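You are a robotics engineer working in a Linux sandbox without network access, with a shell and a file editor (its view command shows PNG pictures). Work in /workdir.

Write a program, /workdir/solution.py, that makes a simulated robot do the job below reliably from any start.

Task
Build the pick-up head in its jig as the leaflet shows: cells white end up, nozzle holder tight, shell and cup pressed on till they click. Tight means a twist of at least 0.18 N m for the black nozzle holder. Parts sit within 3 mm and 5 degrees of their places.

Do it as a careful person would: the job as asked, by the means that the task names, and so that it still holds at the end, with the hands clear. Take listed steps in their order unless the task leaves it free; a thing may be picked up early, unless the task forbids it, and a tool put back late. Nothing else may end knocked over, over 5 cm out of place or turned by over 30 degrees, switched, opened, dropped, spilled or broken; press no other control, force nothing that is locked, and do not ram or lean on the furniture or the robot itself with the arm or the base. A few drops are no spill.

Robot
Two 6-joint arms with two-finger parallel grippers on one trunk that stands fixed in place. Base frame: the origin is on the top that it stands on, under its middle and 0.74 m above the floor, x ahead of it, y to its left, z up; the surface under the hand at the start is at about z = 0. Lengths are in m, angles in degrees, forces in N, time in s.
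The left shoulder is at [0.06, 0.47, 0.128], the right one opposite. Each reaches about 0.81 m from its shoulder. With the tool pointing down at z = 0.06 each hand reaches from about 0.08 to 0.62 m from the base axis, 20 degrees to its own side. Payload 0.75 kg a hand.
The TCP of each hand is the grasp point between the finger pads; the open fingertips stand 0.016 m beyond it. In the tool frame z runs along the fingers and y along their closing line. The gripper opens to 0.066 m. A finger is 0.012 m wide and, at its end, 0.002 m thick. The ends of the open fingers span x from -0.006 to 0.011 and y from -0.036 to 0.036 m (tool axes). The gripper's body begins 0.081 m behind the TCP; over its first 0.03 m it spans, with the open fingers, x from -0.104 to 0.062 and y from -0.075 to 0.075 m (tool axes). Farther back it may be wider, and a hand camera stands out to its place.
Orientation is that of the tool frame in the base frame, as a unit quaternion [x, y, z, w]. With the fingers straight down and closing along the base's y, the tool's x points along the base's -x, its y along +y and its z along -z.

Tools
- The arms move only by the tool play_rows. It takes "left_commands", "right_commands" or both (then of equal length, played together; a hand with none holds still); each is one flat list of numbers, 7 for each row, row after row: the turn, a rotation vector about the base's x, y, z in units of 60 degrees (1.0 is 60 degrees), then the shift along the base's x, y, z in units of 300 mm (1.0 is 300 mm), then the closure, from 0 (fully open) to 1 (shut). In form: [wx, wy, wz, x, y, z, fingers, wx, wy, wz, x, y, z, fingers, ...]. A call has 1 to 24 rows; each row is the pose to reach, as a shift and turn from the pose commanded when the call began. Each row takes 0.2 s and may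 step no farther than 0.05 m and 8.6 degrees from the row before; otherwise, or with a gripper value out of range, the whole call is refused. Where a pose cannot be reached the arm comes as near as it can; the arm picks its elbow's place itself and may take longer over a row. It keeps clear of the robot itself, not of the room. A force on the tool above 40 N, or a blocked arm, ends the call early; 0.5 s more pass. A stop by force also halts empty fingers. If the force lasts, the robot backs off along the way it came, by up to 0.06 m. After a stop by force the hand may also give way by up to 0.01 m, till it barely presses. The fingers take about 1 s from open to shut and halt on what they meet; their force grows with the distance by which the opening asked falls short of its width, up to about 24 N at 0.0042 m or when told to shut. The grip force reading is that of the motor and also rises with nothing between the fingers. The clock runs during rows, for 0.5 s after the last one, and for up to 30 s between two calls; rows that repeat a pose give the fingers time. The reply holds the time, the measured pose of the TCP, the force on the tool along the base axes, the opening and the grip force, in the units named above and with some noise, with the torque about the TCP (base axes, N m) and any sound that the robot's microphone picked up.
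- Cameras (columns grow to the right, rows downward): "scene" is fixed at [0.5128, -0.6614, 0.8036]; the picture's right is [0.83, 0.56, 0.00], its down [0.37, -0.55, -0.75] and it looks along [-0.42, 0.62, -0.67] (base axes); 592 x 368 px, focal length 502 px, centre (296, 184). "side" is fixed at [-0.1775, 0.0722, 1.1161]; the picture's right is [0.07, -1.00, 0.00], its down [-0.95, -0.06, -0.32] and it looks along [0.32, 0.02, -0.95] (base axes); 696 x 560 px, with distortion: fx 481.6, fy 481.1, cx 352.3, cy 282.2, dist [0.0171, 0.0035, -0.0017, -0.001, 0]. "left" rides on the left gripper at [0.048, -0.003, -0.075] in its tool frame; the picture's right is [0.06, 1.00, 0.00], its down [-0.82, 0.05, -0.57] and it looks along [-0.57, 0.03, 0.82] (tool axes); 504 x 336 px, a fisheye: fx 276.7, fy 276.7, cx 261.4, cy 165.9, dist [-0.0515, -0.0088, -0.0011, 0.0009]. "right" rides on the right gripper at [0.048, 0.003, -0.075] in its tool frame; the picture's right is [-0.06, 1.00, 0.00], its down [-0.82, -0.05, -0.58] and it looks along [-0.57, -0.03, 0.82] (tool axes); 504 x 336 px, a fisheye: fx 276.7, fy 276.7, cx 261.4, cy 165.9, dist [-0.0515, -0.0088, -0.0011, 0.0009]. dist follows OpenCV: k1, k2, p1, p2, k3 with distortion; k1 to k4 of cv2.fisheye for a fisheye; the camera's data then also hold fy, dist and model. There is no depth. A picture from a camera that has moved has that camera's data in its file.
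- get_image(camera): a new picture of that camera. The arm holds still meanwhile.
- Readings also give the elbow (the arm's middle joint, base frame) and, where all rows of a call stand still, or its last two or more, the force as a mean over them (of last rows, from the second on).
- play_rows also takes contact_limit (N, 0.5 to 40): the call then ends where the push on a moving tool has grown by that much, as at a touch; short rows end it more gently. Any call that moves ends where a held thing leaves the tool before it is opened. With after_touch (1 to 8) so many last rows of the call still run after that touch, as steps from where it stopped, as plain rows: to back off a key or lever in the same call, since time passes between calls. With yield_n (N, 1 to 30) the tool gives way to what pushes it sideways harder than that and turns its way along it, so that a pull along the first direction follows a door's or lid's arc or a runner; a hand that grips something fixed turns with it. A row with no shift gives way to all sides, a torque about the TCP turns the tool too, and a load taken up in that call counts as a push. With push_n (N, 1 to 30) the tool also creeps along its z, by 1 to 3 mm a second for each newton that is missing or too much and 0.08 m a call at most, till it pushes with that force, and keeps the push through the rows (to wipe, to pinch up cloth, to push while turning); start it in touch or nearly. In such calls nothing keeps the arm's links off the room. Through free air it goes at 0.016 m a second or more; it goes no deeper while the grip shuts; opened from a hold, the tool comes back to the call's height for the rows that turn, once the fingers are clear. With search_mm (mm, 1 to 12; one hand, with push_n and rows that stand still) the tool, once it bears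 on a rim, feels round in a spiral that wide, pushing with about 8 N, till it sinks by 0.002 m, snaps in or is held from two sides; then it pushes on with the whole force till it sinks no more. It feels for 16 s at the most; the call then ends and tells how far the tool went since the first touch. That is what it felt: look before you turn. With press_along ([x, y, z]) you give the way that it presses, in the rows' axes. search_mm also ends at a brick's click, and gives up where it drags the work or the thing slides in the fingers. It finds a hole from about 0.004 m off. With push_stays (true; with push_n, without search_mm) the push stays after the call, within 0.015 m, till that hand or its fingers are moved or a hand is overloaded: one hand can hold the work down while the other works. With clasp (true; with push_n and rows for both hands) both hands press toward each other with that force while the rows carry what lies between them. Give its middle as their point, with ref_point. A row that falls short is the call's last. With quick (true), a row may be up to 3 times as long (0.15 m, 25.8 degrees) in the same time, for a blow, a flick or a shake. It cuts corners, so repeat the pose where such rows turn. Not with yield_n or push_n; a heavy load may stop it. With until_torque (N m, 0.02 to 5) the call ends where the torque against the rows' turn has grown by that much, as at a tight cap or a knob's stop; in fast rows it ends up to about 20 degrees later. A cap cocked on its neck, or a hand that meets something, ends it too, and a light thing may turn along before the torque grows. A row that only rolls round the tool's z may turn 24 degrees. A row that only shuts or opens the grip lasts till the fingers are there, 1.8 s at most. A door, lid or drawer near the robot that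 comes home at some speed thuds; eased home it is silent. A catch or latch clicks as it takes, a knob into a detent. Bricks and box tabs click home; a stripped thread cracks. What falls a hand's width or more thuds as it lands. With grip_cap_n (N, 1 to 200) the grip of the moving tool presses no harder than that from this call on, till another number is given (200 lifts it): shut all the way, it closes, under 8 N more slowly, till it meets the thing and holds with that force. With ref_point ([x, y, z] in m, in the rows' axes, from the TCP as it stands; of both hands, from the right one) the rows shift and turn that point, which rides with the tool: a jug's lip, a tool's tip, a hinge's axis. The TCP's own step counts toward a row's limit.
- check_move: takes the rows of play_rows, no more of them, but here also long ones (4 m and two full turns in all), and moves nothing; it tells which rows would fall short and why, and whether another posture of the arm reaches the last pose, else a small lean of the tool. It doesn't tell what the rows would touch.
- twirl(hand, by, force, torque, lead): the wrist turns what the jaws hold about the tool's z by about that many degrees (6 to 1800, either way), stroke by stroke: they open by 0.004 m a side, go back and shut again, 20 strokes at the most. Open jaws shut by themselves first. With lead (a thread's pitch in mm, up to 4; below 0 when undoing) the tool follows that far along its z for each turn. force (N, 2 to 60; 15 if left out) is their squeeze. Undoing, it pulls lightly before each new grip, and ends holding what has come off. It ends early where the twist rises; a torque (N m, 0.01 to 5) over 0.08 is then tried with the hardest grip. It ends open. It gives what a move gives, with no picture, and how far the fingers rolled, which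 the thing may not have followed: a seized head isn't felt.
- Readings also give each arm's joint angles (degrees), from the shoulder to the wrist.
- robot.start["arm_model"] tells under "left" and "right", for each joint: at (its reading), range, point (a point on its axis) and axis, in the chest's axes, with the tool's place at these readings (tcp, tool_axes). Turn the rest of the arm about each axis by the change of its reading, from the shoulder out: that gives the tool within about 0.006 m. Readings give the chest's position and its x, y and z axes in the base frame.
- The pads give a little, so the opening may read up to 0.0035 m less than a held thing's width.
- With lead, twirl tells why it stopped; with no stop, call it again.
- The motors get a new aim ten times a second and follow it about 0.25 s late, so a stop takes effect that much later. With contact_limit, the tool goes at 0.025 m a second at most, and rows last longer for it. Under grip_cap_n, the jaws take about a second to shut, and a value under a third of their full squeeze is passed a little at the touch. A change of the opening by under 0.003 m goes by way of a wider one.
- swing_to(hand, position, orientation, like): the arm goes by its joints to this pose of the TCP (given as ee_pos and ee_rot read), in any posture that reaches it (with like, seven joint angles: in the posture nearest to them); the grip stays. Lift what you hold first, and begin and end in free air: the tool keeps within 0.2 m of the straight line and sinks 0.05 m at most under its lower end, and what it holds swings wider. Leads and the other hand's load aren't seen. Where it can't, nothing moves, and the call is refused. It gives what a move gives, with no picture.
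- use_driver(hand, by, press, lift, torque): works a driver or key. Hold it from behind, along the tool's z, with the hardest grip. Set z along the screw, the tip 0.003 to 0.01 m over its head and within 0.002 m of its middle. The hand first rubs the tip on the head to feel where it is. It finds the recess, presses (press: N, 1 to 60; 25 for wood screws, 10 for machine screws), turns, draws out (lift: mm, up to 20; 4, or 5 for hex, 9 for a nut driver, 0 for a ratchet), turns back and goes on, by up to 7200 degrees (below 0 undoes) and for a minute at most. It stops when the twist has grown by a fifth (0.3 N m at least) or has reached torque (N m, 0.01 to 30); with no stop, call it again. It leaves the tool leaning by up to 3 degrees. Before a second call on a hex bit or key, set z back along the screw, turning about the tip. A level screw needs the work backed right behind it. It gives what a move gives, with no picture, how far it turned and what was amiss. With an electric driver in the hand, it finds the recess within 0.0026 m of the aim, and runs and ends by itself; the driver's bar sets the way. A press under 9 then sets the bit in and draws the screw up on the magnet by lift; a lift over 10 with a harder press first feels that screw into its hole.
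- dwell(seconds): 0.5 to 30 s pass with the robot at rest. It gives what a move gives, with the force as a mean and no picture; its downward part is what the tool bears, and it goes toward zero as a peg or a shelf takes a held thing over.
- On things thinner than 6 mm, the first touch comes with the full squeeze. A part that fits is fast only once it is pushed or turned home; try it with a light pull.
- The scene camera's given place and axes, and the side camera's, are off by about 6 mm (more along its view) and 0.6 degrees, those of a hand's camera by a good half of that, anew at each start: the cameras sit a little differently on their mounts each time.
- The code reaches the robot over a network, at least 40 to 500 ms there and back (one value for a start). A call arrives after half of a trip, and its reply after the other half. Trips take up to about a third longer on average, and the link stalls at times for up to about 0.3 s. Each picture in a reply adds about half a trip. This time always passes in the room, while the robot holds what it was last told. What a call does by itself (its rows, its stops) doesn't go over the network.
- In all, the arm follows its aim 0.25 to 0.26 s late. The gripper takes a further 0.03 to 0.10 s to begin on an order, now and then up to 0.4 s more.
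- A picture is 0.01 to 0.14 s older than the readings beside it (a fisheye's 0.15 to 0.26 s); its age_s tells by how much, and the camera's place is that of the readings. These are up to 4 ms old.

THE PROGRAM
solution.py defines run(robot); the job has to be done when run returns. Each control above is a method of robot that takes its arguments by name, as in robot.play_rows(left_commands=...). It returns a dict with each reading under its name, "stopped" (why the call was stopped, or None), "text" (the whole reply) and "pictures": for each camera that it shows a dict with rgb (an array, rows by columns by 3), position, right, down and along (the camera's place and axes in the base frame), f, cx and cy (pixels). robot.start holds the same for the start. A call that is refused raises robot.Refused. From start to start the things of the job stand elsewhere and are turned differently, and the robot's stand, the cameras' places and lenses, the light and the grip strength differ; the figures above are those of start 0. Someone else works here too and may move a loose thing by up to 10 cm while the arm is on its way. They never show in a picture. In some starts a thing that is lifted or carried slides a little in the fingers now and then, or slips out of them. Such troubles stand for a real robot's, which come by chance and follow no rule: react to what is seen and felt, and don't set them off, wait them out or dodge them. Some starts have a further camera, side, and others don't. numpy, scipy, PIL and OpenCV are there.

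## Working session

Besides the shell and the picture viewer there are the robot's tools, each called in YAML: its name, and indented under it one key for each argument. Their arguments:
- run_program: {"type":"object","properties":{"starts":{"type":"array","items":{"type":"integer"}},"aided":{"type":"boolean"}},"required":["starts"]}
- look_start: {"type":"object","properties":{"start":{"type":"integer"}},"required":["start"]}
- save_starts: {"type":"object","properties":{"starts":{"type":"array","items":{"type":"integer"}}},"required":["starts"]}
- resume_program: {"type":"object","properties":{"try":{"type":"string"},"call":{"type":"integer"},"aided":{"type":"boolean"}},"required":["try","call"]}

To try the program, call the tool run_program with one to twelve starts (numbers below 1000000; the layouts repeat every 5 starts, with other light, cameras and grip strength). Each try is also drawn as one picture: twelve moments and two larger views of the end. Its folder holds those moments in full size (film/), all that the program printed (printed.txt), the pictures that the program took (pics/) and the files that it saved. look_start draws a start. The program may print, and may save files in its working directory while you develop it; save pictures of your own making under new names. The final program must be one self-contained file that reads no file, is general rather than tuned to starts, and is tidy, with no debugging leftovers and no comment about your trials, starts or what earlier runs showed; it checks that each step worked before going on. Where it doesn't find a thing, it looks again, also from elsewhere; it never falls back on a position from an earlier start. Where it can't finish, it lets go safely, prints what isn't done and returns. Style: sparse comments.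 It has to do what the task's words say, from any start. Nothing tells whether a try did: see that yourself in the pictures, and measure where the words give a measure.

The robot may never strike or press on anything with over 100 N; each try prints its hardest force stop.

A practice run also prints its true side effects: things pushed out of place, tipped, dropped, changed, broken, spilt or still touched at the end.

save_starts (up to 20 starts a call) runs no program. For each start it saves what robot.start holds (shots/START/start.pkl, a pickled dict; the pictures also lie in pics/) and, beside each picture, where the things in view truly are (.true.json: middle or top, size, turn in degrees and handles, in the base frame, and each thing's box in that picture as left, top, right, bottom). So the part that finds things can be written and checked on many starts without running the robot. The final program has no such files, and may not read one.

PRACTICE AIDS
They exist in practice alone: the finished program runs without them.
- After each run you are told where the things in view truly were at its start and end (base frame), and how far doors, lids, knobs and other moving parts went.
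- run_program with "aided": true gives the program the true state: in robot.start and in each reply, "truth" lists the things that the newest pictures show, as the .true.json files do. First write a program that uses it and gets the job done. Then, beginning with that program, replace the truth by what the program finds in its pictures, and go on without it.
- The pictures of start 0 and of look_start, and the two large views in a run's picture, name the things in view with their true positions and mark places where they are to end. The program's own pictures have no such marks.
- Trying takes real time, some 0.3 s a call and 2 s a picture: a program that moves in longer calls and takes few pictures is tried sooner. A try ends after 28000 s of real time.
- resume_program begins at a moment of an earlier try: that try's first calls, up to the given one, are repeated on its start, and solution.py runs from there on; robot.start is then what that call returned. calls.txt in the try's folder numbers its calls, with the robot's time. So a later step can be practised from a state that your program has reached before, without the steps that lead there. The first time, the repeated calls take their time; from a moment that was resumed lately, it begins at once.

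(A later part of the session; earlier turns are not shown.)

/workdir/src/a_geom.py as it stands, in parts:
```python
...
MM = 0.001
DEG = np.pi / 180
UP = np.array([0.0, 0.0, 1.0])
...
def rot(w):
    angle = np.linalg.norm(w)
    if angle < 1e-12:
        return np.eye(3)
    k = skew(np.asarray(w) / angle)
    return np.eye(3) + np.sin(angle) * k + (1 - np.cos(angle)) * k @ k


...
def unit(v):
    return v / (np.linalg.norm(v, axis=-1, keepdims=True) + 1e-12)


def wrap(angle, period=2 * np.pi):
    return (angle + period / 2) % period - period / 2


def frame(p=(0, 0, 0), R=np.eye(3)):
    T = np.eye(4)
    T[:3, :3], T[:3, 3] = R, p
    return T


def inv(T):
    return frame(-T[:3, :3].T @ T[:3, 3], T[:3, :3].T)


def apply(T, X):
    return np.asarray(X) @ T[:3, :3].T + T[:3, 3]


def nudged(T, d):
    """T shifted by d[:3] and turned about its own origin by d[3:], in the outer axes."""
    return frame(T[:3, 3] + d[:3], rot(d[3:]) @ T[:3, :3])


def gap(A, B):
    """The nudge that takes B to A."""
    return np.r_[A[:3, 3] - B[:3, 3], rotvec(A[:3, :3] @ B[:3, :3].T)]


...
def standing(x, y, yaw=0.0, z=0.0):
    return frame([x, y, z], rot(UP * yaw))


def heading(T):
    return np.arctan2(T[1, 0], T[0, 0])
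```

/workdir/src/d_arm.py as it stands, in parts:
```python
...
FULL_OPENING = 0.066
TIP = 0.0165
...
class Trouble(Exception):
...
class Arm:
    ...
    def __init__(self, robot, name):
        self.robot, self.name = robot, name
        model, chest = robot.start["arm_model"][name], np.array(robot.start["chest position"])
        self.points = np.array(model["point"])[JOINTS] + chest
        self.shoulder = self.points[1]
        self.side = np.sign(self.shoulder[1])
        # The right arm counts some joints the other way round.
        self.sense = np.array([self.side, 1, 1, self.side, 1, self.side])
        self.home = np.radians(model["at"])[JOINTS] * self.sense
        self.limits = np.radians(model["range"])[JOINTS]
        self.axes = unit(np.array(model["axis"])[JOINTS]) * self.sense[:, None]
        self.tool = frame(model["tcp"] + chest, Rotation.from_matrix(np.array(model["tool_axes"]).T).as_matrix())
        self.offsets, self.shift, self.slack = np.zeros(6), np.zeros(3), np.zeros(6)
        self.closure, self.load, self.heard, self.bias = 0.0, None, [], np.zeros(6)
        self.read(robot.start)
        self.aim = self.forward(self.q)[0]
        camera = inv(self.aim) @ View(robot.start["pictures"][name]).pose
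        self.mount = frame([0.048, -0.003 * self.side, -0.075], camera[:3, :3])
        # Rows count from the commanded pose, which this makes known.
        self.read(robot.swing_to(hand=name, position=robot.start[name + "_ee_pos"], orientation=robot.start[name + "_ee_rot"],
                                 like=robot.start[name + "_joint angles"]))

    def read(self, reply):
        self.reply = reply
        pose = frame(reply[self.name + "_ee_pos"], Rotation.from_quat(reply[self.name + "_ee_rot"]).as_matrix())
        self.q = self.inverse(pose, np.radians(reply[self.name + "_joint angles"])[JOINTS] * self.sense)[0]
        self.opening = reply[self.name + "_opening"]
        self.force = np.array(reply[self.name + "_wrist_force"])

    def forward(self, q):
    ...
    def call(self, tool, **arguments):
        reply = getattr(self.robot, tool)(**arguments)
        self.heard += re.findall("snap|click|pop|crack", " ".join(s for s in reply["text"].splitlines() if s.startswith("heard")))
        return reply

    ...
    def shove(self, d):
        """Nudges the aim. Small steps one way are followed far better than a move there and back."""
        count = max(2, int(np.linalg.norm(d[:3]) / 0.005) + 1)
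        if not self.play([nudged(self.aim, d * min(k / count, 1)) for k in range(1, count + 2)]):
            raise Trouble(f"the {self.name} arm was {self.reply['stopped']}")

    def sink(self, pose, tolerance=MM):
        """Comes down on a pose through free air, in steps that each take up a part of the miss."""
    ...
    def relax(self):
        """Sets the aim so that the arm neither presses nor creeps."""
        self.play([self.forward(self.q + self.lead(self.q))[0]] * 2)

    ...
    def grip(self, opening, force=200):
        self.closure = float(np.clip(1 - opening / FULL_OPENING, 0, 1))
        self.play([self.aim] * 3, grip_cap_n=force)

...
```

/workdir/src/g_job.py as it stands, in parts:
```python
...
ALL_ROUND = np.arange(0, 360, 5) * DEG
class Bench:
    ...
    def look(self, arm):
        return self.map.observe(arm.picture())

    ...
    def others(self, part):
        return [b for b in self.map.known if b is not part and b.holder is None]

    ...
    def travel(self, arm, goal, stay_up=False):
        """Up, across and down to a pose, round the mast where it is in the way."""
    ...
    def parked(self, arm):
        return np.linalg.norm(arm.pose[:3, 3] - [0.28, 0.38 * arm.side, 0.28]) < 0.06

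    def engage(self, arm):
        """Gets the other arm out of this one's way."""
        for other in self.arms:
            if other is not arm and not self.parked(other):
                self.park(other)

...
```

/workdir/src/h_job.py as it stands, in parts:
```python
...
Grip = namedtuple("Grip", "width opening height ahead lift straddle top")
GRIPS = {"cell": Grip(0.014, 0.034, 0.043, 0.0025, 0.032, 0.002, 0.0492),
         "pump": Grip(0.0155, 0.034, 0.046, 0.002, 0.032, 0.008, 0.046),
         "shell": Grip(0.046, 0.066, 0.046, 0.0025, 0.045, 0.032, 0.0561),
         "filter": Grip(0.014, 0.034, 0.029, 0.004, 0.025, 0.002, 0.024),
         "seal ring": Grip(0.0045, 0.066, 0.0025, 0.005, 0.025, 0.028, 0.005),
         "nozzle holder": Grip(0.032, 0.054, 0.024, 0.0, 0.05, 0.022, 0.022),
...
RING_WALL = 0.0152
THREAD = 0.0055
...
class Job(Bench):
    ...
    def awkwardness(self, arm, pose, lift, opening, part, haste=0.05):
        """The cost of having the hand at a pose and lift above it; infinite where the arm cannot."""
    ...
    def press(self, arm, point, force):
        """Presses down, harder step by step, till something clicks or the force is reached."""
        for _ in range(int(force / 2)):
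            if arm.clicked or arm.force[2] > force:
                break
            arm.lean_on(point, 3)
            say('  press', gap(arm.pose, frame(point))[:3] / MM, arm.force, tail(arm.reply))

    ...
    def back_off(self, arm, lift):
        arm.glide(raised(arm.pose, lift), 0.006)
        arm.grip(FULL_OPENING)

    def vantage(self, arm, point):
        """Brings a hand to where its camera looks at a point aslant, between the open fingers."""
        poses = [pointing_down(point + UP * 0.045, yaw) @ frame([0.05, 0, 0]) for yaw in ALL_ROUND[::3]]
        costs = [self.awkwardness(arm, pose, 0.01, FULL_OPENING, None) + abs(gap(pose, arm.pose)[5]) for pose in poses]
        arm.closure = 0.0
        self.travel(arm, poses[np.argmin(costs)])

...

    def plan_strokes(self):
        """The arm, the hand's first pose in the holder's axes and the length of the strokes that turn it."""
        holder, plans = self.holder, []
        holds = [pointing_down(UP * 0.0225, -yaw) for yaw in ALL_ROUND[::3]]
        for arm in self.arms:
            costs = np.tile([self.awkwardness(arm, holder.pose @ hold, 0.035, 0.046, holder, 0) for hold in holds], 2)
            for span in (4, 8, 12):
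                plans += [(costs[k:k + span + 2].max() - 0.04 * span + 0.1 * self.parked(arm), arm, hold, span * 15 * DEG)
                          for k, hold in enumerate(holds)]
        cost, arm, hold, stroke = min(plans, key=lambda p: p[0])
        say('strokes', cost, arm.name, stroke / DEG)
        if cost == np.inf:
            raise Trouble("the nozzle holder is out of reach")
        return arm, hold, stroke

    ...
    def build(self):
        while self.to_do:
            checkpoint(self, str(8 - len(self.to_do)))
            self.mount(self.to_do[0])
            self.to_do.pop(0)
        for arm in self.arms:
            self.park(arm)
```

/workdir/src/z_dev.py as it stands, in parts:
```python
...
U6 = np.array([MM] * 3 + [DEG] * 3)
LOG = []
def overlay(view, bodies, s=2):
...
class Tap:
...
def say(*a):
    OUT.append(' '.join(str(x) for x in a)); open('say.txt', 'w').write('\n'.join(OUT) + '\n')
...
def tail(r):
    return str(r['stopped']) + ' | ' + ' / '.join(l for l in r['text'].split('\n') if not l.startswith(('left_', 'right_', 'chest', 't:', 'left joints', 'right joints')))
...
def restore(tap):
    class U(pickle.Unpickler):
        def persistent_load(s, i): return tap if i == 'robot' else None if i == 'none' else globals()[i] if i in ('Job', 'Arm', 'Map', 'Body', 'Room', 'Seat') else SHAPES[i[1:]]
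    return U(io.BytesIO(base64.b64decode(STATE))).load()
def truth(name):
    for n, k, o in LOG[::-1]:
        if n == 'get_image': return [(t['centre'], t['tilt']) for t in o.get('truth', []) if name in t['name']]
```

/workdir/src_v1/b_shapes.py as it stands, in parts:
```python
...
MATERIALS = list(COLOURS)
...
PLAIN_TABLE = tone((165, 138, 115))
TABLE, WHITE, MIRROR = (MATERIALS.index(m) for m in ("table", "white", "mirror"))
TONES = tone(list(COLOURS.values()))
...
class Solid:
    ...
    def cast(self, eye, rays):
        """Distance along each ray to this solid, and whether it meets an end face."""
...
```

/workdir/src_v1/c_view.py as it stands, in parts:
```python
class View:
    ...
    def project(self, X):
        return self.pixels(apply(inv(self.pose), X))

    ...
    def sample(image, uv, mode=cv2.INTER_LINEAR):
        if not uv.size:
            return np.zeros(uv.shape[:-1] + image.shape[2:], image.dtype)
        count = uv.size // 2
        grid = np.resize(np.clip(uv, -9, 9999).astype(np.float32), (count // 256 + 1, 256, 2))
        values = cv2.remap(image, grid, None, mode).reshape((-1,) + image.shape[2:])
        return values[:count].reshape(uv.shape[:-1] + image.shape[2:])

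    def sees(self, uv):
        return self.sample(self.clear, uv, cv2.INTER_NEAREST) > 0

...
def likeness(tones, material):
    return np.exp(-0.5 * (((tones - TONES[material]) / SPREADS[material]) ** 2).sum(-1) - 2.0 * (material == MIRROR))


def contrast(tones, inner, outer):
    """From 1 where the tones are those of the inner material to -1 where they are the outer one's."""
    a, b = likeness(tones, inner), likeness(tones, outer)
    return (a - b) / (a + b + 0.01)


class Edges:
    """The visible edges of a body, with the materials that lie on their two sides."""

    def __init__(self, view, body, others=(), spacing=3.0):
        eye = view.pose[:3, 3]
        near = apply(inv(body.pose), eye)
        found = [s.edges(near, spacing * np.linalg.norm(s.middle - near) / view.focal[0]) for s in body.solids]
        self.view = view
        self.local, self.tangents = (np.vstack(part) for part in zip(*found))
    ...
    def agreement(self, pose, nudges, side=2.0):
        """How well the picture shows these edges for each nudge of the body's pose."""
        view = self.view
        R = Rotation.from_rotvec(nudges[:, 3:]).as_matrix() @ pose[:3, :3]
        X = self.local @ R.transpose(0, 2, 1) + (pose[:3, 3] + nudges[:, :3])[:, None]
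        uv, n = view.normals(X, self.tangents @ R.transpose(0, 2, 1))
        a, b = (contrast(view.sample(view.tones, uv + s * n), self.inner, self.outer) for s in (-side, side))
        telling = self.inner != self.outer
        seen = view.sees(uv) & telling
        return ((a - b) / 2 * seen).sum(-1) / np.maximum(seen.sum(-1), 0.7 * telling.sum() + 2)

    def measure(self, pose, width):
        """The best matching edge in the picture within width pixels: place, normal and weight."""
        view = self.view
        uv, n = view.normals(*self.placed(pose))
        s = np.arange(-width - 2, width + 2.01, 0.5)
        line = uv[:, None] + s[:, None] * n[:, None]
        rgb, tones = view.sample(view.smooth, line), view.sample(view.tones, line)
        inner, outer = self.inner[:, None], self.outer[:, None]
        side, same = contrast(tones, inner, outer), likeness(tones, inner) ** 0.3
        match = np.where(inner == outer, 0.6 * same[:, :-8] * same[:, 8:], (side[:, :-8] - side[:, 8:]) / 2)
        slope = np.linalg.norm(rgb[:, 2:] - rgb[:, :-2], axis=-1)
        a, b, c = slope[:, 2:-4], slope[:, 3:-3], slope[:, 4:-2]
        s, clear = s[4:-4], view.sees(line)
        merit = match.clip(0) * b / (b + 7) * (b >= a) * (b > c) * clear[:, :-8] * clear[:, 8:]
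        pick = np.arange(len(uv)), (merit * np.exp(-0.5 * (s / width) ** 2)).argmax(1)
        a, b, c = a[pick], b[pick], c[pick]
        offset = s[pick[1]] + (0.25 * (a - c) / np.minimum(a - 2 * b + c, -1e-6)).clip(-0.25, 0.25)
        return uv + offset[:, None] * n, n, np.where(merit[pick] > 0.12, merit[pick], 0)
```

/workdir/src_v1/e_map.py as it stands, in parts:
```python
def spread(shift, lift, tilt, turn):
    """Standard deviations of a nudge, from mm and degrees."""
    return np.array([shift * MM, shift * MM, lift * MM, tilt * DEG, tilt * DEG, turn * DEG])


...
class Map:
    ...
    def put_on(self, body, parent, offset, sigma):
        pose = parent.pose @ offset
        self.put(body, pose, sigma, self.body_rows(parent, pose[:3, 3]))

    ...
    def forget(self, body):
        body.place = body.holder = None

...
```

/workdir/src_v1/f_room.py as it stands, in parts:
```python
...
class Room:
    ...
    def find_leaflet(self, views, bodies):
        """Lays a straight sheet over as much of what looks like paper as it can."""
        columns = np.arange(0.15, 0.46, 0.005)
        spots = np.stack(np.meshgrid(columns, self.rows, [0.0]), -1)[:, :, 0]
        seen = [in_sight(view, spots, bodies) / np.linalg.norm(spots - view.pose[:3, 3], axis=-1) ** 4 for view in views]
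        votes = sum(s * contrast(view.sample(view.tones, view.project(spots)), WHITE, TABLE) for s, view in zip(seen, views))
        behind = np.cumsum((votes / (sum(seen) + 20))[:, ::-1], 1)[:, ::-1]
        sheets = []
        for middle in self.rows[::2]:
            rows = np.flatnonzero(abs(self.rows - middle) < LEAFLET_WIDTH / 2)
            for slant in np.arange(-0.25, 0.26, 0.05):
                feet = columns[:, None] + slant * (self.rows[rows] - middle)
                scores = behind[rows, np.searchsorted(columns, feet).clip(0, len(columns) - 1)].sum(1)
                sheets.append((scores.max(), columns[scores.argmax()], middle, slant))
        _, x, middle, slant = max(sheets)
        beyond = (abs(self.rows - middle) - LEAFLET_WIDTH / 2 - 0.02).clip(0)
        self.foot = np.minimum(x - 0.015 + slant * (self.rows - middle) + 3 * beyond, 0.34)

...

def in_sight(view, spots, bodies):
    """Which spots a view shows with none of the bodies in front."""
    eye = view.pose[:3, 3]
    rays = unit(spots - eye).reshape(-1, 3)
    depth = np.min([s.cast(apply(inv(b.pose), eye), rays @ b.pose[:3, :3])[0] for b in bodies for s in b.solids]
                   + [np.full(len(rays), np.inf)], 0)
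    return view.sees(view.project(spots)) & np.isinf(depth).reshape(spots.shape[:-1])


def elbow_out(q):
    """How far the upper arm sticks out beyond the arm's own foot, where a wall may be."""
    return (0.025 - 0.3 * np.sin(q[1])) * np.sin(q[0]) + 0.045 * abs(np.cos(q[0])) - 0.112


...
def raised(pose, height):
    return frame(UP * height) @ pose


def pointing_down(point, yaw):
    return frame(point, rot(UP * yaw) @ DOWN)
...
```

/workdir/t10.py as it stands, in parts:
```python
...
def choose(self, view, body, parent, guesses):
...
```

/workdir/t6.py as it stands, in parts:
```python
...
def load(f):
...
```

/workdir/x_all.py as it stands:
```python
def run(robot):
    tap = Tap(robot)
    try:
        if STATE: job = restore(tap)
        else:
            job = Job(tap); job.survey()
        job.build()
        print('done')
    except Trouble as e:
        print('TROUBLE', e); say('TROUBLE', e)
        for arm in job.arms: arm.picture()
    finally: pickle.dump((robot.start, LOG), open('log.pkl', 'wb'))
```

View /workdir/v/a.png

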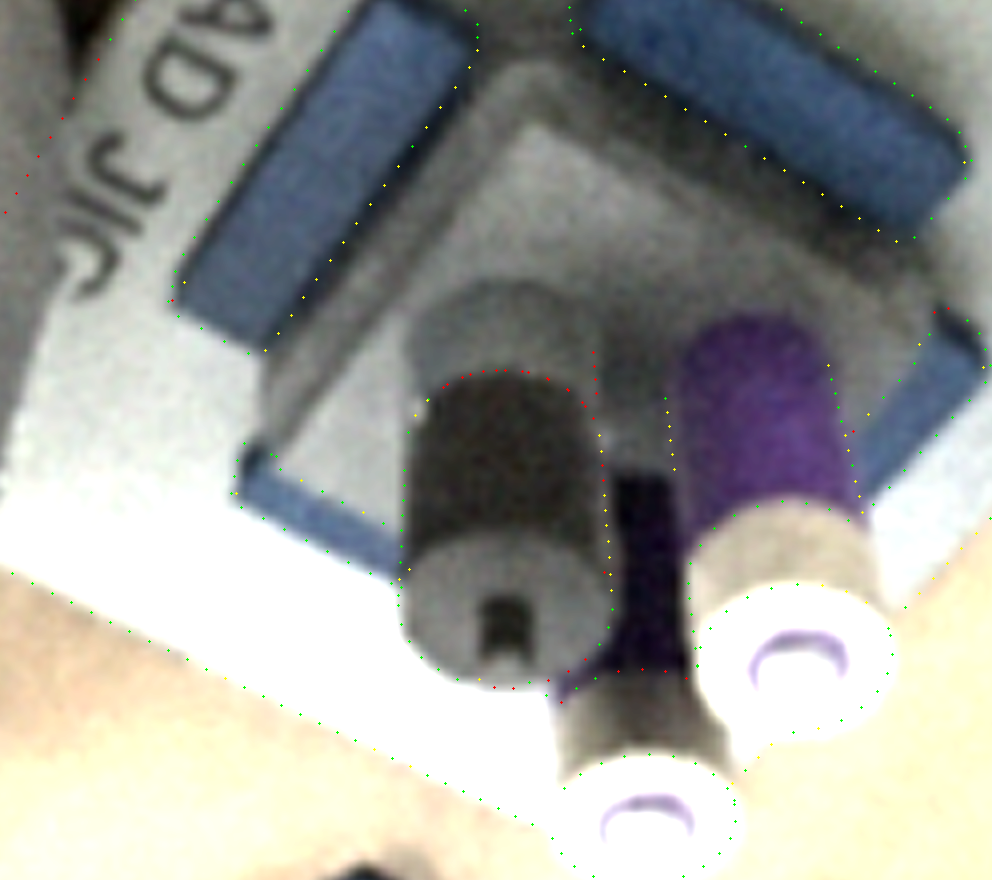

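```bash
cd /workdir && python3 - <<'EOF'
s=open('src/b_shapes.py').read()
s=s.replace('''TABLE, WHITE, MIRROR = (MATERIALS.index(m) for m in ("table", "white", "mirror"))''','''TABLE, WHITE, BLACK, MIRROR = (MATERIALS.index(m) for m in ("table", "white", "black", "mirror"))''')
open('src/b_shapes.py','w').write(s)
s=open('src/c_view.py').read()
s=s.replace('''class Edges:''','''def boundary(first, second, inner, outer):
    """How much the tones on the two sides of an edge look like these materials. Black is darker than anything."""
    plain = (contrast(first, inner, outer) - contrast(second, inner, outer)) / 2
    sign = (inner == BLACK) * 1.0 - (outer == BLACK)
    dark = likeness(np.where(sign[..., None] > 0, first, second), BLACK) ** 0.5
    return np.where(sign, np.maximum(plain, dark * (2 * sign * (second - first)[..., 0]).clip(-1, 0.8)), plain)


class Edges:''')
s=s.replace('''        a, b = (contrast(view.sample(view.tones, uv + s * n), self.inner, self.outer) for s in (-side, side))
''','''        match = boundary(*(view.sample(view.tones, uv + s * n) for s in (-side, side)), self.inner, self.outer)
''').replace("return ((a - b) / 2 * seen).sum(-1)","return (match * seen).sum(-1)")
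s=s.replace('''        side, same = contrast(tones, inner, outer), likeness(tones, inner) ** 0.3
        match = np.where(inner == outer, 0.6 * same[:, :-8] * same[:, 8:], (side[:, :-8] - side[:, 8:]) / 2)
''','''        same = likeness(tones, inner) ** 0.3
        match = np.where(inner == outer, 0.6 * same[:, :-8] * same[:, 8:], boundary(tones[:, :-8], tones[:, 8:], inner, outer))
''')
open('src/c_view.py','w').write(s)

s=open('src/f_room.py').read()
a=s.index('def in_sight'); b=s.index('def elbow_out')
s=s[:a]+'''def hidden(eye, spots, bodies):
    """Which spots lie behind one of the bodies."""
    to = (spots - eye).reshape(-1, 3)
    depth = np.min([s.cast(apply(inv(b.pose), eye), unit(to) @ b.pose[:3, :3])[0] for b in bodies for s in b.solids]
                   + [np.full(len(to), np.inf)], 0)
    return (depth < np.linalg.norm(to, axis=1)).reshape(spots.shape[:-1])


'''+s[b:]
s=s.replace('''        seen = [in_sight(view, spots, bodies) / np.linalg.norm(spots - view.pose[:3, 3], axis=-1) ** 4 for view in views]
''','''        seen = [(view.sees(view.project(spots)) & ~hidden(view.pose[:3, 3], spots, bodies))
                / np.linalg.norm(spots - view.pose[:3, 3], axis=-1) ** 4 for view in views]
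''')
open('src/f_room.py','w').write(s)

s=open('src/h_job.py').read()
a=s.index('    def vantage'); b=s.index('    def plan_strokes')
s=s[:a]+'''    def vantage(self, arm, part, tried):
        """Brings a hand to where its camera looks at a part's place aslant, between the open fingers, from a new side."""
        spots = apply(self.home(part), np.outer(np.linspace(0.4, 1, 5), UP * part.height))
        front = [b for b in self.others(part) if b is not self.seats[part].base]
        poses = [pointing_down(spots[-1] + UP * 0.045, yaw) @ frame([0.05, 0, 0]) for yaw in ALL_ROUND[::3]]
        costs = [self.awkwardness(arm, pose, 0.01, FULL_OPENING, None, 0.5) + 3 * hidden((pose @ arm.mount)[:3, 3], spots, front).mean()
                 + sum(4 * max(0, 1 - abs(wrap(heading(pose) - yaw))) for yaw in tried) for pose in poses]
        tried.append(heading(poses[np.argmin(costs)]))
        arm.closure = 0.0
        self.travel(arm, poses[np.argmin(costs)])

    def inspect(self, arm, part):
        """Looks how a part sits. Gives the nudge from its place, or None if it is not at its seat."""
        seat, tried = self.seats[part], []
        home = seat.place @ standing(0, 0, heading(inv(self.home(part)) @ part.pose))
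        guesses = [(raised(home, h), spread(0.3, 1.0, 0.5, 0.5)) for h in np.arange(0, seat.depth + 0.002, 0.003)]
        if part is self.ring:
            guesses += [(nudged(home, np.r_[0, 0, 0.0095, rot(UP * a)[:, 0] * tilt * DEG]), spread(1, 0.7, 4, 0.5))
                        for a in ALL_ROUND[::9] for tilt in (17, 31)]
            guesses += [(raised(home, seat.depth), spread(2.5, 0.5, 3, 0.5))]
        self.map.forget(part)
        while len(tried) < 3:
            self.vantage(arm, part, tried)
            view = self.look(arm)
            found = self.map.choose(view, part, seat.base, guesses)
            cv2.imwrite(f'i{len(LOG):03d}.jpg', overlay(view, self.map.known))
            say(' result', found and gap(part.pose, seat.base.pose @ home) / U6, truth(part.kind.split()[-1]))
            if found:
                return gap(part.pose, seat.base.pose @ home)
        return None

    def push_down(self, part, force):
        """Presses a part into its seat with both fingertips, one of them on its high side."""
        straddle, top = GRIPS[part.kind][-2:]
        rim = apply(inv(self.home(part)) @ part.pose, [rot(UP * a)[:, 0] * (straddle / 2 + 0.002) + UP * top for a in ALL_ROUND])
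        crest = rim[(rim[:, 2] - np.hypot(*rim[:, :2].T)).argmax()]
        high, side = max(crest[2] - top, 0), heading(self.home(part)) + np.arctan2(crest[1], crest[0])
        # Where the ring hangs on the neck's top, the backs of the fingers first ease it over the edge.
        hung = part is self.ring and high > 0.01 and np.hypot(*apply(inv(self.home(part)) @ part.pose, UP * top / 2)[:2]) + RING_WALL * (1 - part.pose[2, 2]) > 0.0019
        if hung:
            straddle, top, high = 0.0165, self.seats[part].depth, max(high + top - self.seats[part].depth, 0)
        plans = []
        for arm in self.arms:
            for turn in np.radians([90, -90, 70, -70, 110, -110, 45, -45, 135, -135]):
                pose = pointing_down(apply(self.home(part), UP * top), side + turn) @ frame([-0.004, 0, -TIP])
                cost = self.awkwardness(arm, pose, 0.04, straddle, part)
                plans.append((cost + 2 * np.cos(turn) ** 2 + 2 * self.parked(arm), arm, inv(self.home(part)) @ pose))
        cost, arm, hold = min(plans, key=lambda p: p[0])
        say('push', part.kind, cost, arm.name, side / DEG, 'hung', hung, high)
        self.engage(arm)
        arm.closure, arm.heard = 1 - straddle / FULL_OPENING, []
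        self.travel(arm, raised(self.home(part) @ hold, high + 0.025))
        self.look(arm)
        arm.sink(raised(self.home(part) @ hold, high + 0.005), 0.7 * MM)
        free = arm.force[2]
        for _ in range(20):
            miss = gap(arm.pose, self.home(part) @ hold)[:3]
            say('  step', miss / MM, arm.force, tail(arm.reply))
            if miss[2] < 0.0015 * (part is self.ring) or arm.force[2] > free + 5 or arm.clicked:
                break
            arm.shove(np.r_[-0.5 * miss[:2], -0.0015, 0, 0, 0])
        if part is not self.ring:
            self.press(arm, apply(self.home(part), UP * top), force)
        arm.relax()
        arm.grip(straddle + 0.0035)
        self.back_off(arm, 0.02 + part.height - top + high + 0.02 * (part is self.ring))
        return arm

    def settle(self, arm, part):
        """Sees to it that a part that was let go sits in its place. False if it is not there."""
        clicks = part in (self.shell, self.cup)
        for force in (12, 18, 24, 30, 30, None):
            off = self.inspect(arm, part)
            if off is None:
                return False
            if off[2] < 0.0025 + THREAD * (part is self.holder) and np.hypot(*off[3:5]) < 4 * DEG and (arm.clicked or not clicks):
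                return True
            if force is None:
                raise Trouble(f"the {part.kind} does not go home")
            arm = self.push_down(part, force)

'''+s[b:]
s=s.replace('''Grip(0.0045, 0.066, 0.0025, 0.005, 0.025, 0.028, 0.005)''','''Grip(0.0045, 0.066, 0.0025, 0.005, 0.025, 0.027, 0.005)''')
open('src/h_job.py','w').write(s)
EOF
python3 build.py x_all.py; python3 t10.py 031_start1 2 134
cat > x_ring.py <<'EOF'
def run(robot):
    tap = Tap(robot)
    try:
        job = restore(tap); arm = job.arms[0]
        for a in job.arms:
            a.read(robot.start); T = a.forward(a.q)[0]
            a.read(a.call('swing_to', hand=a.name, position=T[:3, 3].tolist(), orientation=Rotation.from_matrix(T[:3, :3]).as_quat().tolist())); a.aim = T
        job.map.put_on(job.ring, job.shell, frame(UP * 0.06), spread(1, 1, 1, 1))
        job.groups[2] = job.groups[2][1:]
        say(job.settle(arm, job.ring))
        job.map.put_on(job.ring, job.shell, job.seats[job.ring].place, spread(0.15, 0.2, 0.1, 0.3)); job.to_do.pop(0)
        job.build()
    except Trouble as e:
        print('TROUBLE', e); say('TROUBLE', e)
    finally: pickle.dump((robot.start, LOG), open('log.pkl', 'wb'))
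EOF
python3 build.py x_ring.py runs/031_start0/state_5.pkl
cat > show.sh <<'EOF'
#!/bin/bash
grep -v "sink\|look" runs/$1/say.txt | cut -c1-170 | sed 's/None |//g; s/  */ /g; s/\(\.[0-9][0-9]\)[0-9]\{4,\}/\1/g' | awk '/ step| roll/{l=$0;n++;next}{if(n){print l, "("n")"; n=0}; print}'
EOF
chmod +x show.sh
```

```text
Traceback (most recent call last):
  File "/workdir/t10.py", line 26, in <module>
    job.build()
    ~~~~~~~~~^^
  File "/workdir/solution.py", line 1536, in build
    self.mount(self.to_do[0])
    ~~~~~~~~~~^^^^^^^^^^^^^^^
  File "/workdir/solution.py", line 1515, in mount
    arm = self.fetch(part)
  File "/workdir/solution.py", line 1267, in fetch
    arm.sink(part.pose @ hold, 0.8 * MM)
    ~~~~~~~~^^^^^^^^^^^^^^^^^^^^^^^^^^^^
  File "/workdir/solution.py", line 528, in sink
    self.shove(step)
    ~~~~~~~~~~^^^^^^
  File "/workdir/solution.py", line 514, in shove
    if not self.play([nudged(self.aim, d * min(k / count, 1)) for k in range(1, count + 2)]):
           ~~~~~~~~~^^^^^^^^^^^^^^^^^^^^^^^^^^^^^^^^^^^^^^^^^^^^^^^^^^^^^^^^^^^^^^^^^^^^^^^^
  File "/workdir/solution.py", line 473, in play
    self.read(self.call("play_rows", **{self.name + "_commands": np.ravel(rows).tolist()}, **options))
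              ~~~~~~~~~^^^^^^^^^^^^^^^^^^^^^^^^^^^^^^^^^^^^^^^^^^^^^^^^^^^^^^^^^^^^^^^^^^^^^^^^^^^^^^
  File "/workdir/solution.py", line 466, in call
    reply = getattr(self.robot, tool)(**arguments)
  File "/workdir/replay.py", line 10, in call
    assert n==name,(n,name,s.i)
           ^^^^^^^
AssertionError: ('get_image', 'play_rows', 151)
```

resume_program:
  try: "031_start0"
  call: 396
  aided: true

```text
start 0: the program ran to its end; ended at 1225 s after 444 calls; force stops 0; side effects: none; picture: runs/032_start0/film.png
truly, at the start (base frame, m): purple cell middle [0.015, 0.256, 0.029], turned 103.0 degrees; purple cell middle [0.026, 0.212, 0.029], turned 103.0 degrees; small air pump middle [0.036, 0.168, 0.03], turned 103.0 degrees; yellow filter middle [0.046, 0.124, 0.016], turned 103.0 degrees; green seal ring middle [0.171, -0.023, 0.015], turned 82.0 degrees; white shell middle [0.164, 0.212, 0.035], turned -95.0 degrees; black nozzle holder middle [0.117, -0.131, 0.026], turned 128.0 degrees; red suction cup middle [0.211, -0.146, 0.009], turned 115.0 degrees; leaflet middle [0.439, -0.53, 0.133], turned -90.0 degrees; white sample box right lid wing middle [0.201, -0.499, 0.002], turned to 0.0 degrees (shut 90.0, open 0.0); white sample box right back ear middle [0.212, -0.6, 0.002], turned to 0.0 degrees (shut 90.0, open 0.0); white sample box right side middle [0.212, -0.702, 0.002], turned to -0.0 degrees (shut 90.0, open 0.0); white sample box lid middle [0.1, -0.502, 0.002], turned to -0.0 degrees (shut 90.0, open 0.0); white sample box lid flap middle [0.1, -0.41, 0.002], turned to 0.0 degrees (shut 90.0, open 0.0); white sample box back wall middle [0.1, -0.599, 0.002], turned to -0.0 degrees (shut 90.0, open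 0.0); grey end plate middle [0.14, 0.09, 0.018], turned -90.0 degrees
truly, at the end (base frame, m): purple cell middle [0.15, 0.08, 0.039], turned 124.0 degrees; purple cell middle [0.15, 0.099, 0.039], turned 85.0 degrees; small air pump middle [0.131, 0.09, 0.04], turned 25.0 degrees; yellow filter middle [0.144, 0.087, 0.095], turned 162.0 degrees; green seal ring middle [0.144, 0.087, 0.085], turned 114.0 degrees; white shell middle [0.144, 0.087, 0.062], turned -61.0 degrees; black nozzle holder middle [0.144, 0.087, 0.113], turned 152.0 degrees; red suction cup middle [0.211, -0.146, 0.009], turned 115.0 degrees; grey end plate middle [0.14, 0.09, 0.018], turned -90.0 degrees; seal rest middle [0.164, -0.025, 0.008], turned -98.0 degrees; parts block middle [0.03, 0.191, 0.007], turned -77.0 degrees; leaflet middle [0.439, -0.53, 0.133], turned -90.0 degrees; leaflet middle [0.425, -0.046, 0.133], turned -83.0 degrees; white sample box right lid wing middle [0.201, -0.499, 0.002], turned to 0.0 degrees (shut 90.0, open 0.0); white sample box lid flap middle [0.1, -0.41, 0.002], turned to 0.0 degrees (shut 90.0, open 0.0); white sample box lid middle [0.1, -0.502, 0.002], turned to -0.0 degrees (shut 90.0, open 0.0)
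truly, parts that move: white sample box right lid wing turns from 90 (shut) to 0 (open) degrees: 0 at the start, 0 to 0 on the way, 0 at the end; white sample box right back ear turns from 90 (shut) to 0 (open) degrees: 0 at the start, 0 to 0 on the way, 0 at the end; white sample box right side turns from 90 (shut) to 0 (open) degrees: -0 at the start, -0 to -0 on the way, -0 at the end; white sample box lid turns from 90 (shut) to 0 (open) degrees: -0 at the start, -0 to -0 on the way, -0 at the end; white sample box lid flap turns from 90 (shut) to 0 (open) degrees: 0 at the start, 0 to 0 on the way, 0 at the end; white sample box back wall turns from 90 (shut) to 0 (open) degrees: -0 at the start, -0 to -0 on the way, -0 at the end; white sample box left back ear turns from 90 (shut) to 0 (open) degrees: 0 at the start, 0 to 0 on the way, 0 at the end
TROUBLE the nozzle holder does not come tight
```

```bash
cd /workdir && ./show.sh 032_start0
```

```text
 merits [0. 0. 0. 0. 0. 0. 0.27 0.27 0. 0. 0. 0. 0. 0. 0.23 0.23 0.18 0.21 0.81 0.79 0.81 0.75 0.23]
 result [ -0.36 -0.74 9.69 11.9 -30.62 -1.95] [([0.138, 0.089, 0.088], 33)]
push seal ring 0.00 left 21.26 hung True 0.00
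 step [ 1.94 -0.14 5.35] [ 1.9 -2.5 11.8]  (8)
 merits [0. 0.34 0.36 0.38 0.39 0.4 0.55 0.28 0.33 0.19 0.38 0. 0.41 0.25 0.44 0.31 0.61 0.35 0.63 0.61 0.69 0.69 0.42]
 result [ 0.54 0.14 9.23 9.48 -17.98 1.32] [([0.14, 0.09, 0.087], 18)]
push seal ring 0.01 left 30.26 hung False 0.01
 step [-0.24 0.85 1.18] [1. 1.6 4.7]  (13)
 merits [0.72 0.68 0.68 0.19 0. 0. 0.17 0. 0.59 0.35 0.47 0.24 0.41 0.43 0.44 0.44 0.48 0.45 0.43 0.48 0.48 0.35 0.46]
 result [0.61 0.07 0.87 0.22 0.32 0. ] [([0.14, 0.09, 0.079], 0)]
True
== checkpoint 6 call 53 t None
pick nozzle holder left 0.79 lean 11.99 yaw 280.13
 held 0.032 24.3 [ 3.61 0. 19.65] [-11.77 -0. ]
insert nozzle holder 0.02
 step [ 0.44 -0.91 0.02] [ 0.9 -2.8 7.8]  (5)
 merits [0.76 0.78 0.78 0.81]
 result [-0.06 0.35 5.51 -0.4 -0.06 -0. ] [([0.14, 0.09, 0.111], 0)]
== checkpoint screw call 94 t None
strokes -0.37 left 180.0
 roll -79.04 [ 2.38 -1.43 30.85] [-0.8 2.6 -0.8] 0.03 0.0323  (42)
TROUBLE the nozzle holder does not come tight
```

```bash
cd /workdir; sed -n '/checkpoint screw/,$p' runs/032_start0/say.txt | grep -v sink | cut -c1-150 | sed 's/None |//g; s/  */ /g; s/\(\.[0-9][0-9]\)[0-9]\{4,\}/\1/g' | head -60; python3 - <<'EOF'
import pickle
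s,L=pickle.load(open('/workdir/runs/032_start0/log.pkl','rb'))
for i,(n,k,o) in enumerate(L):
    if i>90 and i<330:
        h=[l for l in o.get('text','').split('\n') if 'heard' in l]
        if h: print(i,h)
        if n=='get_image': print(i,[(t['name'][-6:], t['centre'], t['yaw'], t['tilt']) for t in o['truth'] if 'nozzle' in t['name'] or 'shell' in t['name']])
EOF
```

```text
== checkpoint screw call 94 t None
strokes -0.37 left 180.0
 look14 c108 [ 0.74 1.33 -0.49 0.5 -0.2 -0.18] rack:0.91 jig:0.91 shel:0.77 nozz:0.90 seal:0.90 
 look15 c113 [-0.16 -0.01 -0.31 0.01 -0. -0.01] jig:0.93 rack:0.91 shel:0.90 nozz:0.82 seal:0.94 
 roll 51.40 [ 0.57 0.72 20.1 ] [ 0.4 -1.8 -0.2] 0.09 0.0315 
 roll 1.27 [ 1.37 1.52 20.26] [ 0.8 4.7 -0.1] 0.01 0.0315 
 roll -48.41 [ 1.58 0.53 20.9 ] [0. 1.1 1. ] 0.05 0.0315 
 roll -79.13 [ 0.15 0.06 20.3 ] [0.9 0.8 0.3] 0.01 0.0315 
 look16 c142 [ 0.05 -0.29 -0.08 0.13 -0.01 0.03] jig:0.91 rack:0.89 shel:0.79 nozz:0.84 seal:0.94 
 look17 c144 [ 0.2 0.07 0.09 0.02 -0.07 0.06] rack:0.97 jig:0.90 shel:0.84 nozz:0.90 seal:0.86 
 look18 c149 [-0.32 0.05 -0.02 -0.01 -0. 0.01] jig:0.94 rack:0.95 shel:0.83 nozz:0.78 seal:0.94 
 roll 51.78 [ 0.14 -0.08 21.98] [ 0.3 -0.1 0.1] 0.08 0.0315 
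 roll 1.49 [ 0.5 0.25 22.21] [-0.6 2. -0.2] 0.1 0.0315 
 roll -48.46 [ 0.31 -0.26 22.34] [-0.9 5.9 0.6] 0.01 0.0315 
 roll -78.75 [ 0.09 -0.83 22.73] [ 0.9 -0.9 0.4] 0.03 0.0315 
 look19 c175 [-0.15 0.05 -0.04 -0.03 -0. -0.07] jig:0.91 rack:0.93 shel:0.82 nozz:0.80 seal:0.94 
 look20 c177 [ 0.38 0.02 0.2 0.01 -0.06 0.09] rack:0.97 jig:0.91 shel:0.86 nozz:0.92 seal:0.93 
 look21 c183 [-0.17 0.25 -0.19 0.04 -0.02 -0.03] jig:0.93 rack:0.94 shel:0.92 nozz:0.76 seal:0.92 
 roll 51.71 [ 1.19 0.69 21.99] [ 0.2 -1.8 0.4] 0.12 0.0315 
 roll 1.63 [ 1.58 1.09 22.06] [0. 2.3 0.1] 0.08 0.0315 
 roll -47.97 [ 1.7 0.5 22.39] [-1.1 2.1 0.2] 0.06 0.0315 
 roll -78.95 [ 0.96 0.24 21.96] [ 1.3 -0.4 -0.3] 0.06 0.0315 
 look22 c211 [-0.18 -0.37 -0.01 0.04 -0.05 -0. ] jig:0.93 rack:0.96 shel:0.77 nozz:0.74 seal:0.96 
 look23 c213 [ 0.33 -0.03 0.18 0.03 -0.03 0. ] rack:0.94 jig:0.91 shel:0.82 nozz:0.72 seal:0.88 
 look24 c219 [-0.17 -0.08 -0.17 -0.01 0. -0.06] jig:0.92 rack:0.95 shel:0.91 nozz:0.72 seal:0.92 
 roll 51.72 [-0.43 -0.45 22.97] [-1.5 3.6 -0.4] 0.0 0.0315 
 roll 2.07 [-0.03 -0.35 23.15] [-0.3 2.5 0.5] 0.06 0.0315 
 roll -48.02 [-0.13 -1.13 23.27] [-0.1 0.6 0.8] 0.04 0.0315 
 roll -79.44 [-0.56 -0.22 23.43] [-0.3 2.2 -3.2] 0.02 0.0315 
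 look25 c244 [-0.17 0.08 0.05 0.04 -0.07 -0.01] jig:0.94 rack:0.92 shel:0.91 nozz:0.75 seal:0.93 
 roll 50.86 [-0.42 -0.54 25.38] [-0.7 2.8 -0.4] 0.06 0.0315 
 roll 0.62 [-0.23 -0.43 25.67] [-0.2 -0.2 -1.4] 0.02 0.0315 
 roll -49.24 [-0.34 -0.32 25.86] [-1.2 1. 1.9] -0.01 0.0315 
 roll -78.72 [-0.46 -0.02 25.73] [-0.4 3.5 -0.4] 0.04 0.0315 
 look26 c266 [-0.25 0.07 0.02 0.03 0.01 0.08] jig:0.94 rack:0.94 shel:0.85 nozz:0.78 seal:0.88 
 roll 51.26 [-0.23 -0.11 27.01] [-0.3 2.7 0.3] 0.03 0.0315 
 roll 1.25 [-0.05 -0.11 27.18] [-0.4 3.6 -0.4] 0.05 0.0315 
 roll -48.87 [-0.36 -0.29 27.27] [-0.2 0.4 -0.3] 0.03 0.0315 
 roll -78.21 [-0.35 -0.1 27.18] [-1. 1.8 1.1] 0.1 0.0315 
 look27 c288 [ 0.21 -0.14 0.15 0.01 -0.13 -0.03] jig:0.90 rack:0.92 shel:0.79 nozz:0.84 seal:0.89 
 roll 96.91 [ 0.34 -1.09 28.92] [-0.1 -2.6 -2.6] 0.01 0.0315 
 roll 92.86 [ 0.25 -1.1 30.26] [-0.1 0.9 -3.1] 0.0 0.0315 
 roll 91.69 [ 0.45 -1.29 31.18] [ 0.2 -0.6 -2.7] 0.0 0.0315 
 roll 89.20 [ 0.67 -2.1 33.05] [ 1.5 -0.3 -2.3] 0.06 0.0315 
 roll 87.59 [ 0.28 -2.9 33.9 ] [ 0.1 -1.1 -0.8] 0.05 0.0318 
 look28 c318 [-0.09 -0.11 -0.14 0.1 -0.01 -0.05] jig:0.92 rack:0.96 shel:0.81 nozz:0.70 seal:0.95 
 look29 c320 [-0.28 -0.02 0.18 -0.2 0.04 -0.06] rack:0.97 jig:0.91 shel:0.86 nozz:0.73 seal:1.00 cup:0.88 
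 look30 c326 [-0.02 -0.1 -0.06 0.05 -0.01 0.03] jig:0.93 rack:0.93 shel:0.86 nozz:0.79 seal:0.97 
 roll 93.65 [ 0.02 -0.99 22.14] [ 0.4 0.3 -2. ] 0.01 0.0315 
 roll 84.92 [-1.55 -1.82 22.85] [ 0.6 -1.1 -1.6] 0.08 0.0315 
 roll 64.98 [-2.28 -2.2 24.5 ] [ 1.3 0.1 -2.5] 0.03 0.029 
 roll 51.97 [-2.75 -3. 25.99] [ 0.1 1. -3.4] -0.04 0.0 
 roll 1.76 [-2.26 -4.66 29.89] [-0.1 3.8 -3. ] 0.04 0.0 
 look31 c361 [ 0.01 0.12 0.01 0.05 -0.01 -0.05] jig:0.82 rack:0.97 shel:0.23 nozz:0.00 seal:0.00 
 look32 c363 [-0.13 -0.07 0.08 -0.15 0.03 0.08] rack:0.96 jig:0.81 shel:0.18 nozz:0.68 seal:0.88 cup:0.93 
 look33 c368 [ 0.26 -0.31 -0.61 -0.02 -0.01 0.05] jig:0.81 rack:0.92 shel:0.30 nozz:0.66 seal:0.90 
 roll 75.89 [ 1.82 -1.16 21.97] [ 0.3 -1.1 -3.8] 0.01 0.032 
 roll 25.35 [ 2.44 -2.44 25.09] [ 0.2 -0.2 -2.6] 0.03 0.0318 
 roll -24.85 [ 1.16 -2.25 29.19] [-0.9 2.6 -0.4] 0.05 0.0318 
 roll -74.41 [ 1.69 -3.41 29.79] [-1.9 6.6 0. ] 0.0 0.0315 
93 [(' shell', [0.14, 0.09, 0.055], -90.0, 0), ('holder', [0.14, 0.09, 0.111], 129.0, 0)]
107 [(' shell', [0.14, 0.09, 0.055], -90.0, 0), ('holder', [0.14, 0.09, 0.111], 129.0, 0)]
112 [(' shell', [0.14, 0.09, 0.055], -90.0, 0), ('holder', [0.14, 0.09, 0.111], 129.0, 0)]
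141 [(' shell', [0.14, 0.09, 0.055], -91.0, 0), ('holder', [0.14, 0.09, 0.11], -50.0, 0)]
143 [(' shell', [0.14, 0.09, 0.055], -91.0, 0), ('holder', [0.14, 0.09, 0.11], -50.0, 0)]
148 [(' shell', [0.14, 0.09, 0.055], -91.0, 0), ('holder', [0.14, 0.09, 0.11], -50.0, 0)]
174 [(' shell', [0.14, 0.09, 0.055], -90.0, 0), ('holder', [0.14, 0.09, 0.11], 130.0, 0)]
176 [(' shell', [0.14, 0.09, 0.055], -90.0, 0), ('holder', [0.14, 0.09, 0.11], 130.0, 0)]
182 [(' shell', [0.14, 0.09, 0.055], -90.0, 0), ('holder', [0.14, 0.09, 0.11], 130.0, 0)]
210 [(' shell', [0.14, 0.09, 0.055], -91.0, 0), ('holder', [0.14, 0.09, 0.109], -49.0, 0)]
212 [(' shell', [0.14, 0.09, 0.055], -91.0, 0), ('holder', [0.14, 0.09, 0.109], -49.0, 0)]
218 [(' shell', [0.14, 0.09, 0.055], -91.0, 0), ('holder', [0.14, 0.09, 0.109], -49.0, 0)]
243 [(' shell', [0.14, 0.09, 0.055], -91.0, 0), ('holder', [0.14, 0.09, 0.108], 130.0, 0)]
265 [(' shell', [0.14, 0.09, 0.055], -91.0, 0), ('holder', [0.14, 0.09, 0.107], -49.0, 0)]
287 [(' shell', [0.14, 0.09, 0.055], -91.0, 0), ('holder', [0.14, 0.09, 0.107], 132.0, 0)]
294 ['heard: pop']
317 [(' shell', [0.14, 0.09, 0.056], -90.0, 0), ('holder', [0.14, 0.09, 0.108], 123.0, 0)]
319 [(' shell', [0.14, 0.09, 0.056], -90.0, 0), ('holder', [0.14, 0.09, 0.108], 123.0, 0)]
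325 [(' shell', [0.14, 0.09, 0.056], -90.0, 0), ('holder', [0.14, 0.09, 0.108], 123.0, 0)]
```

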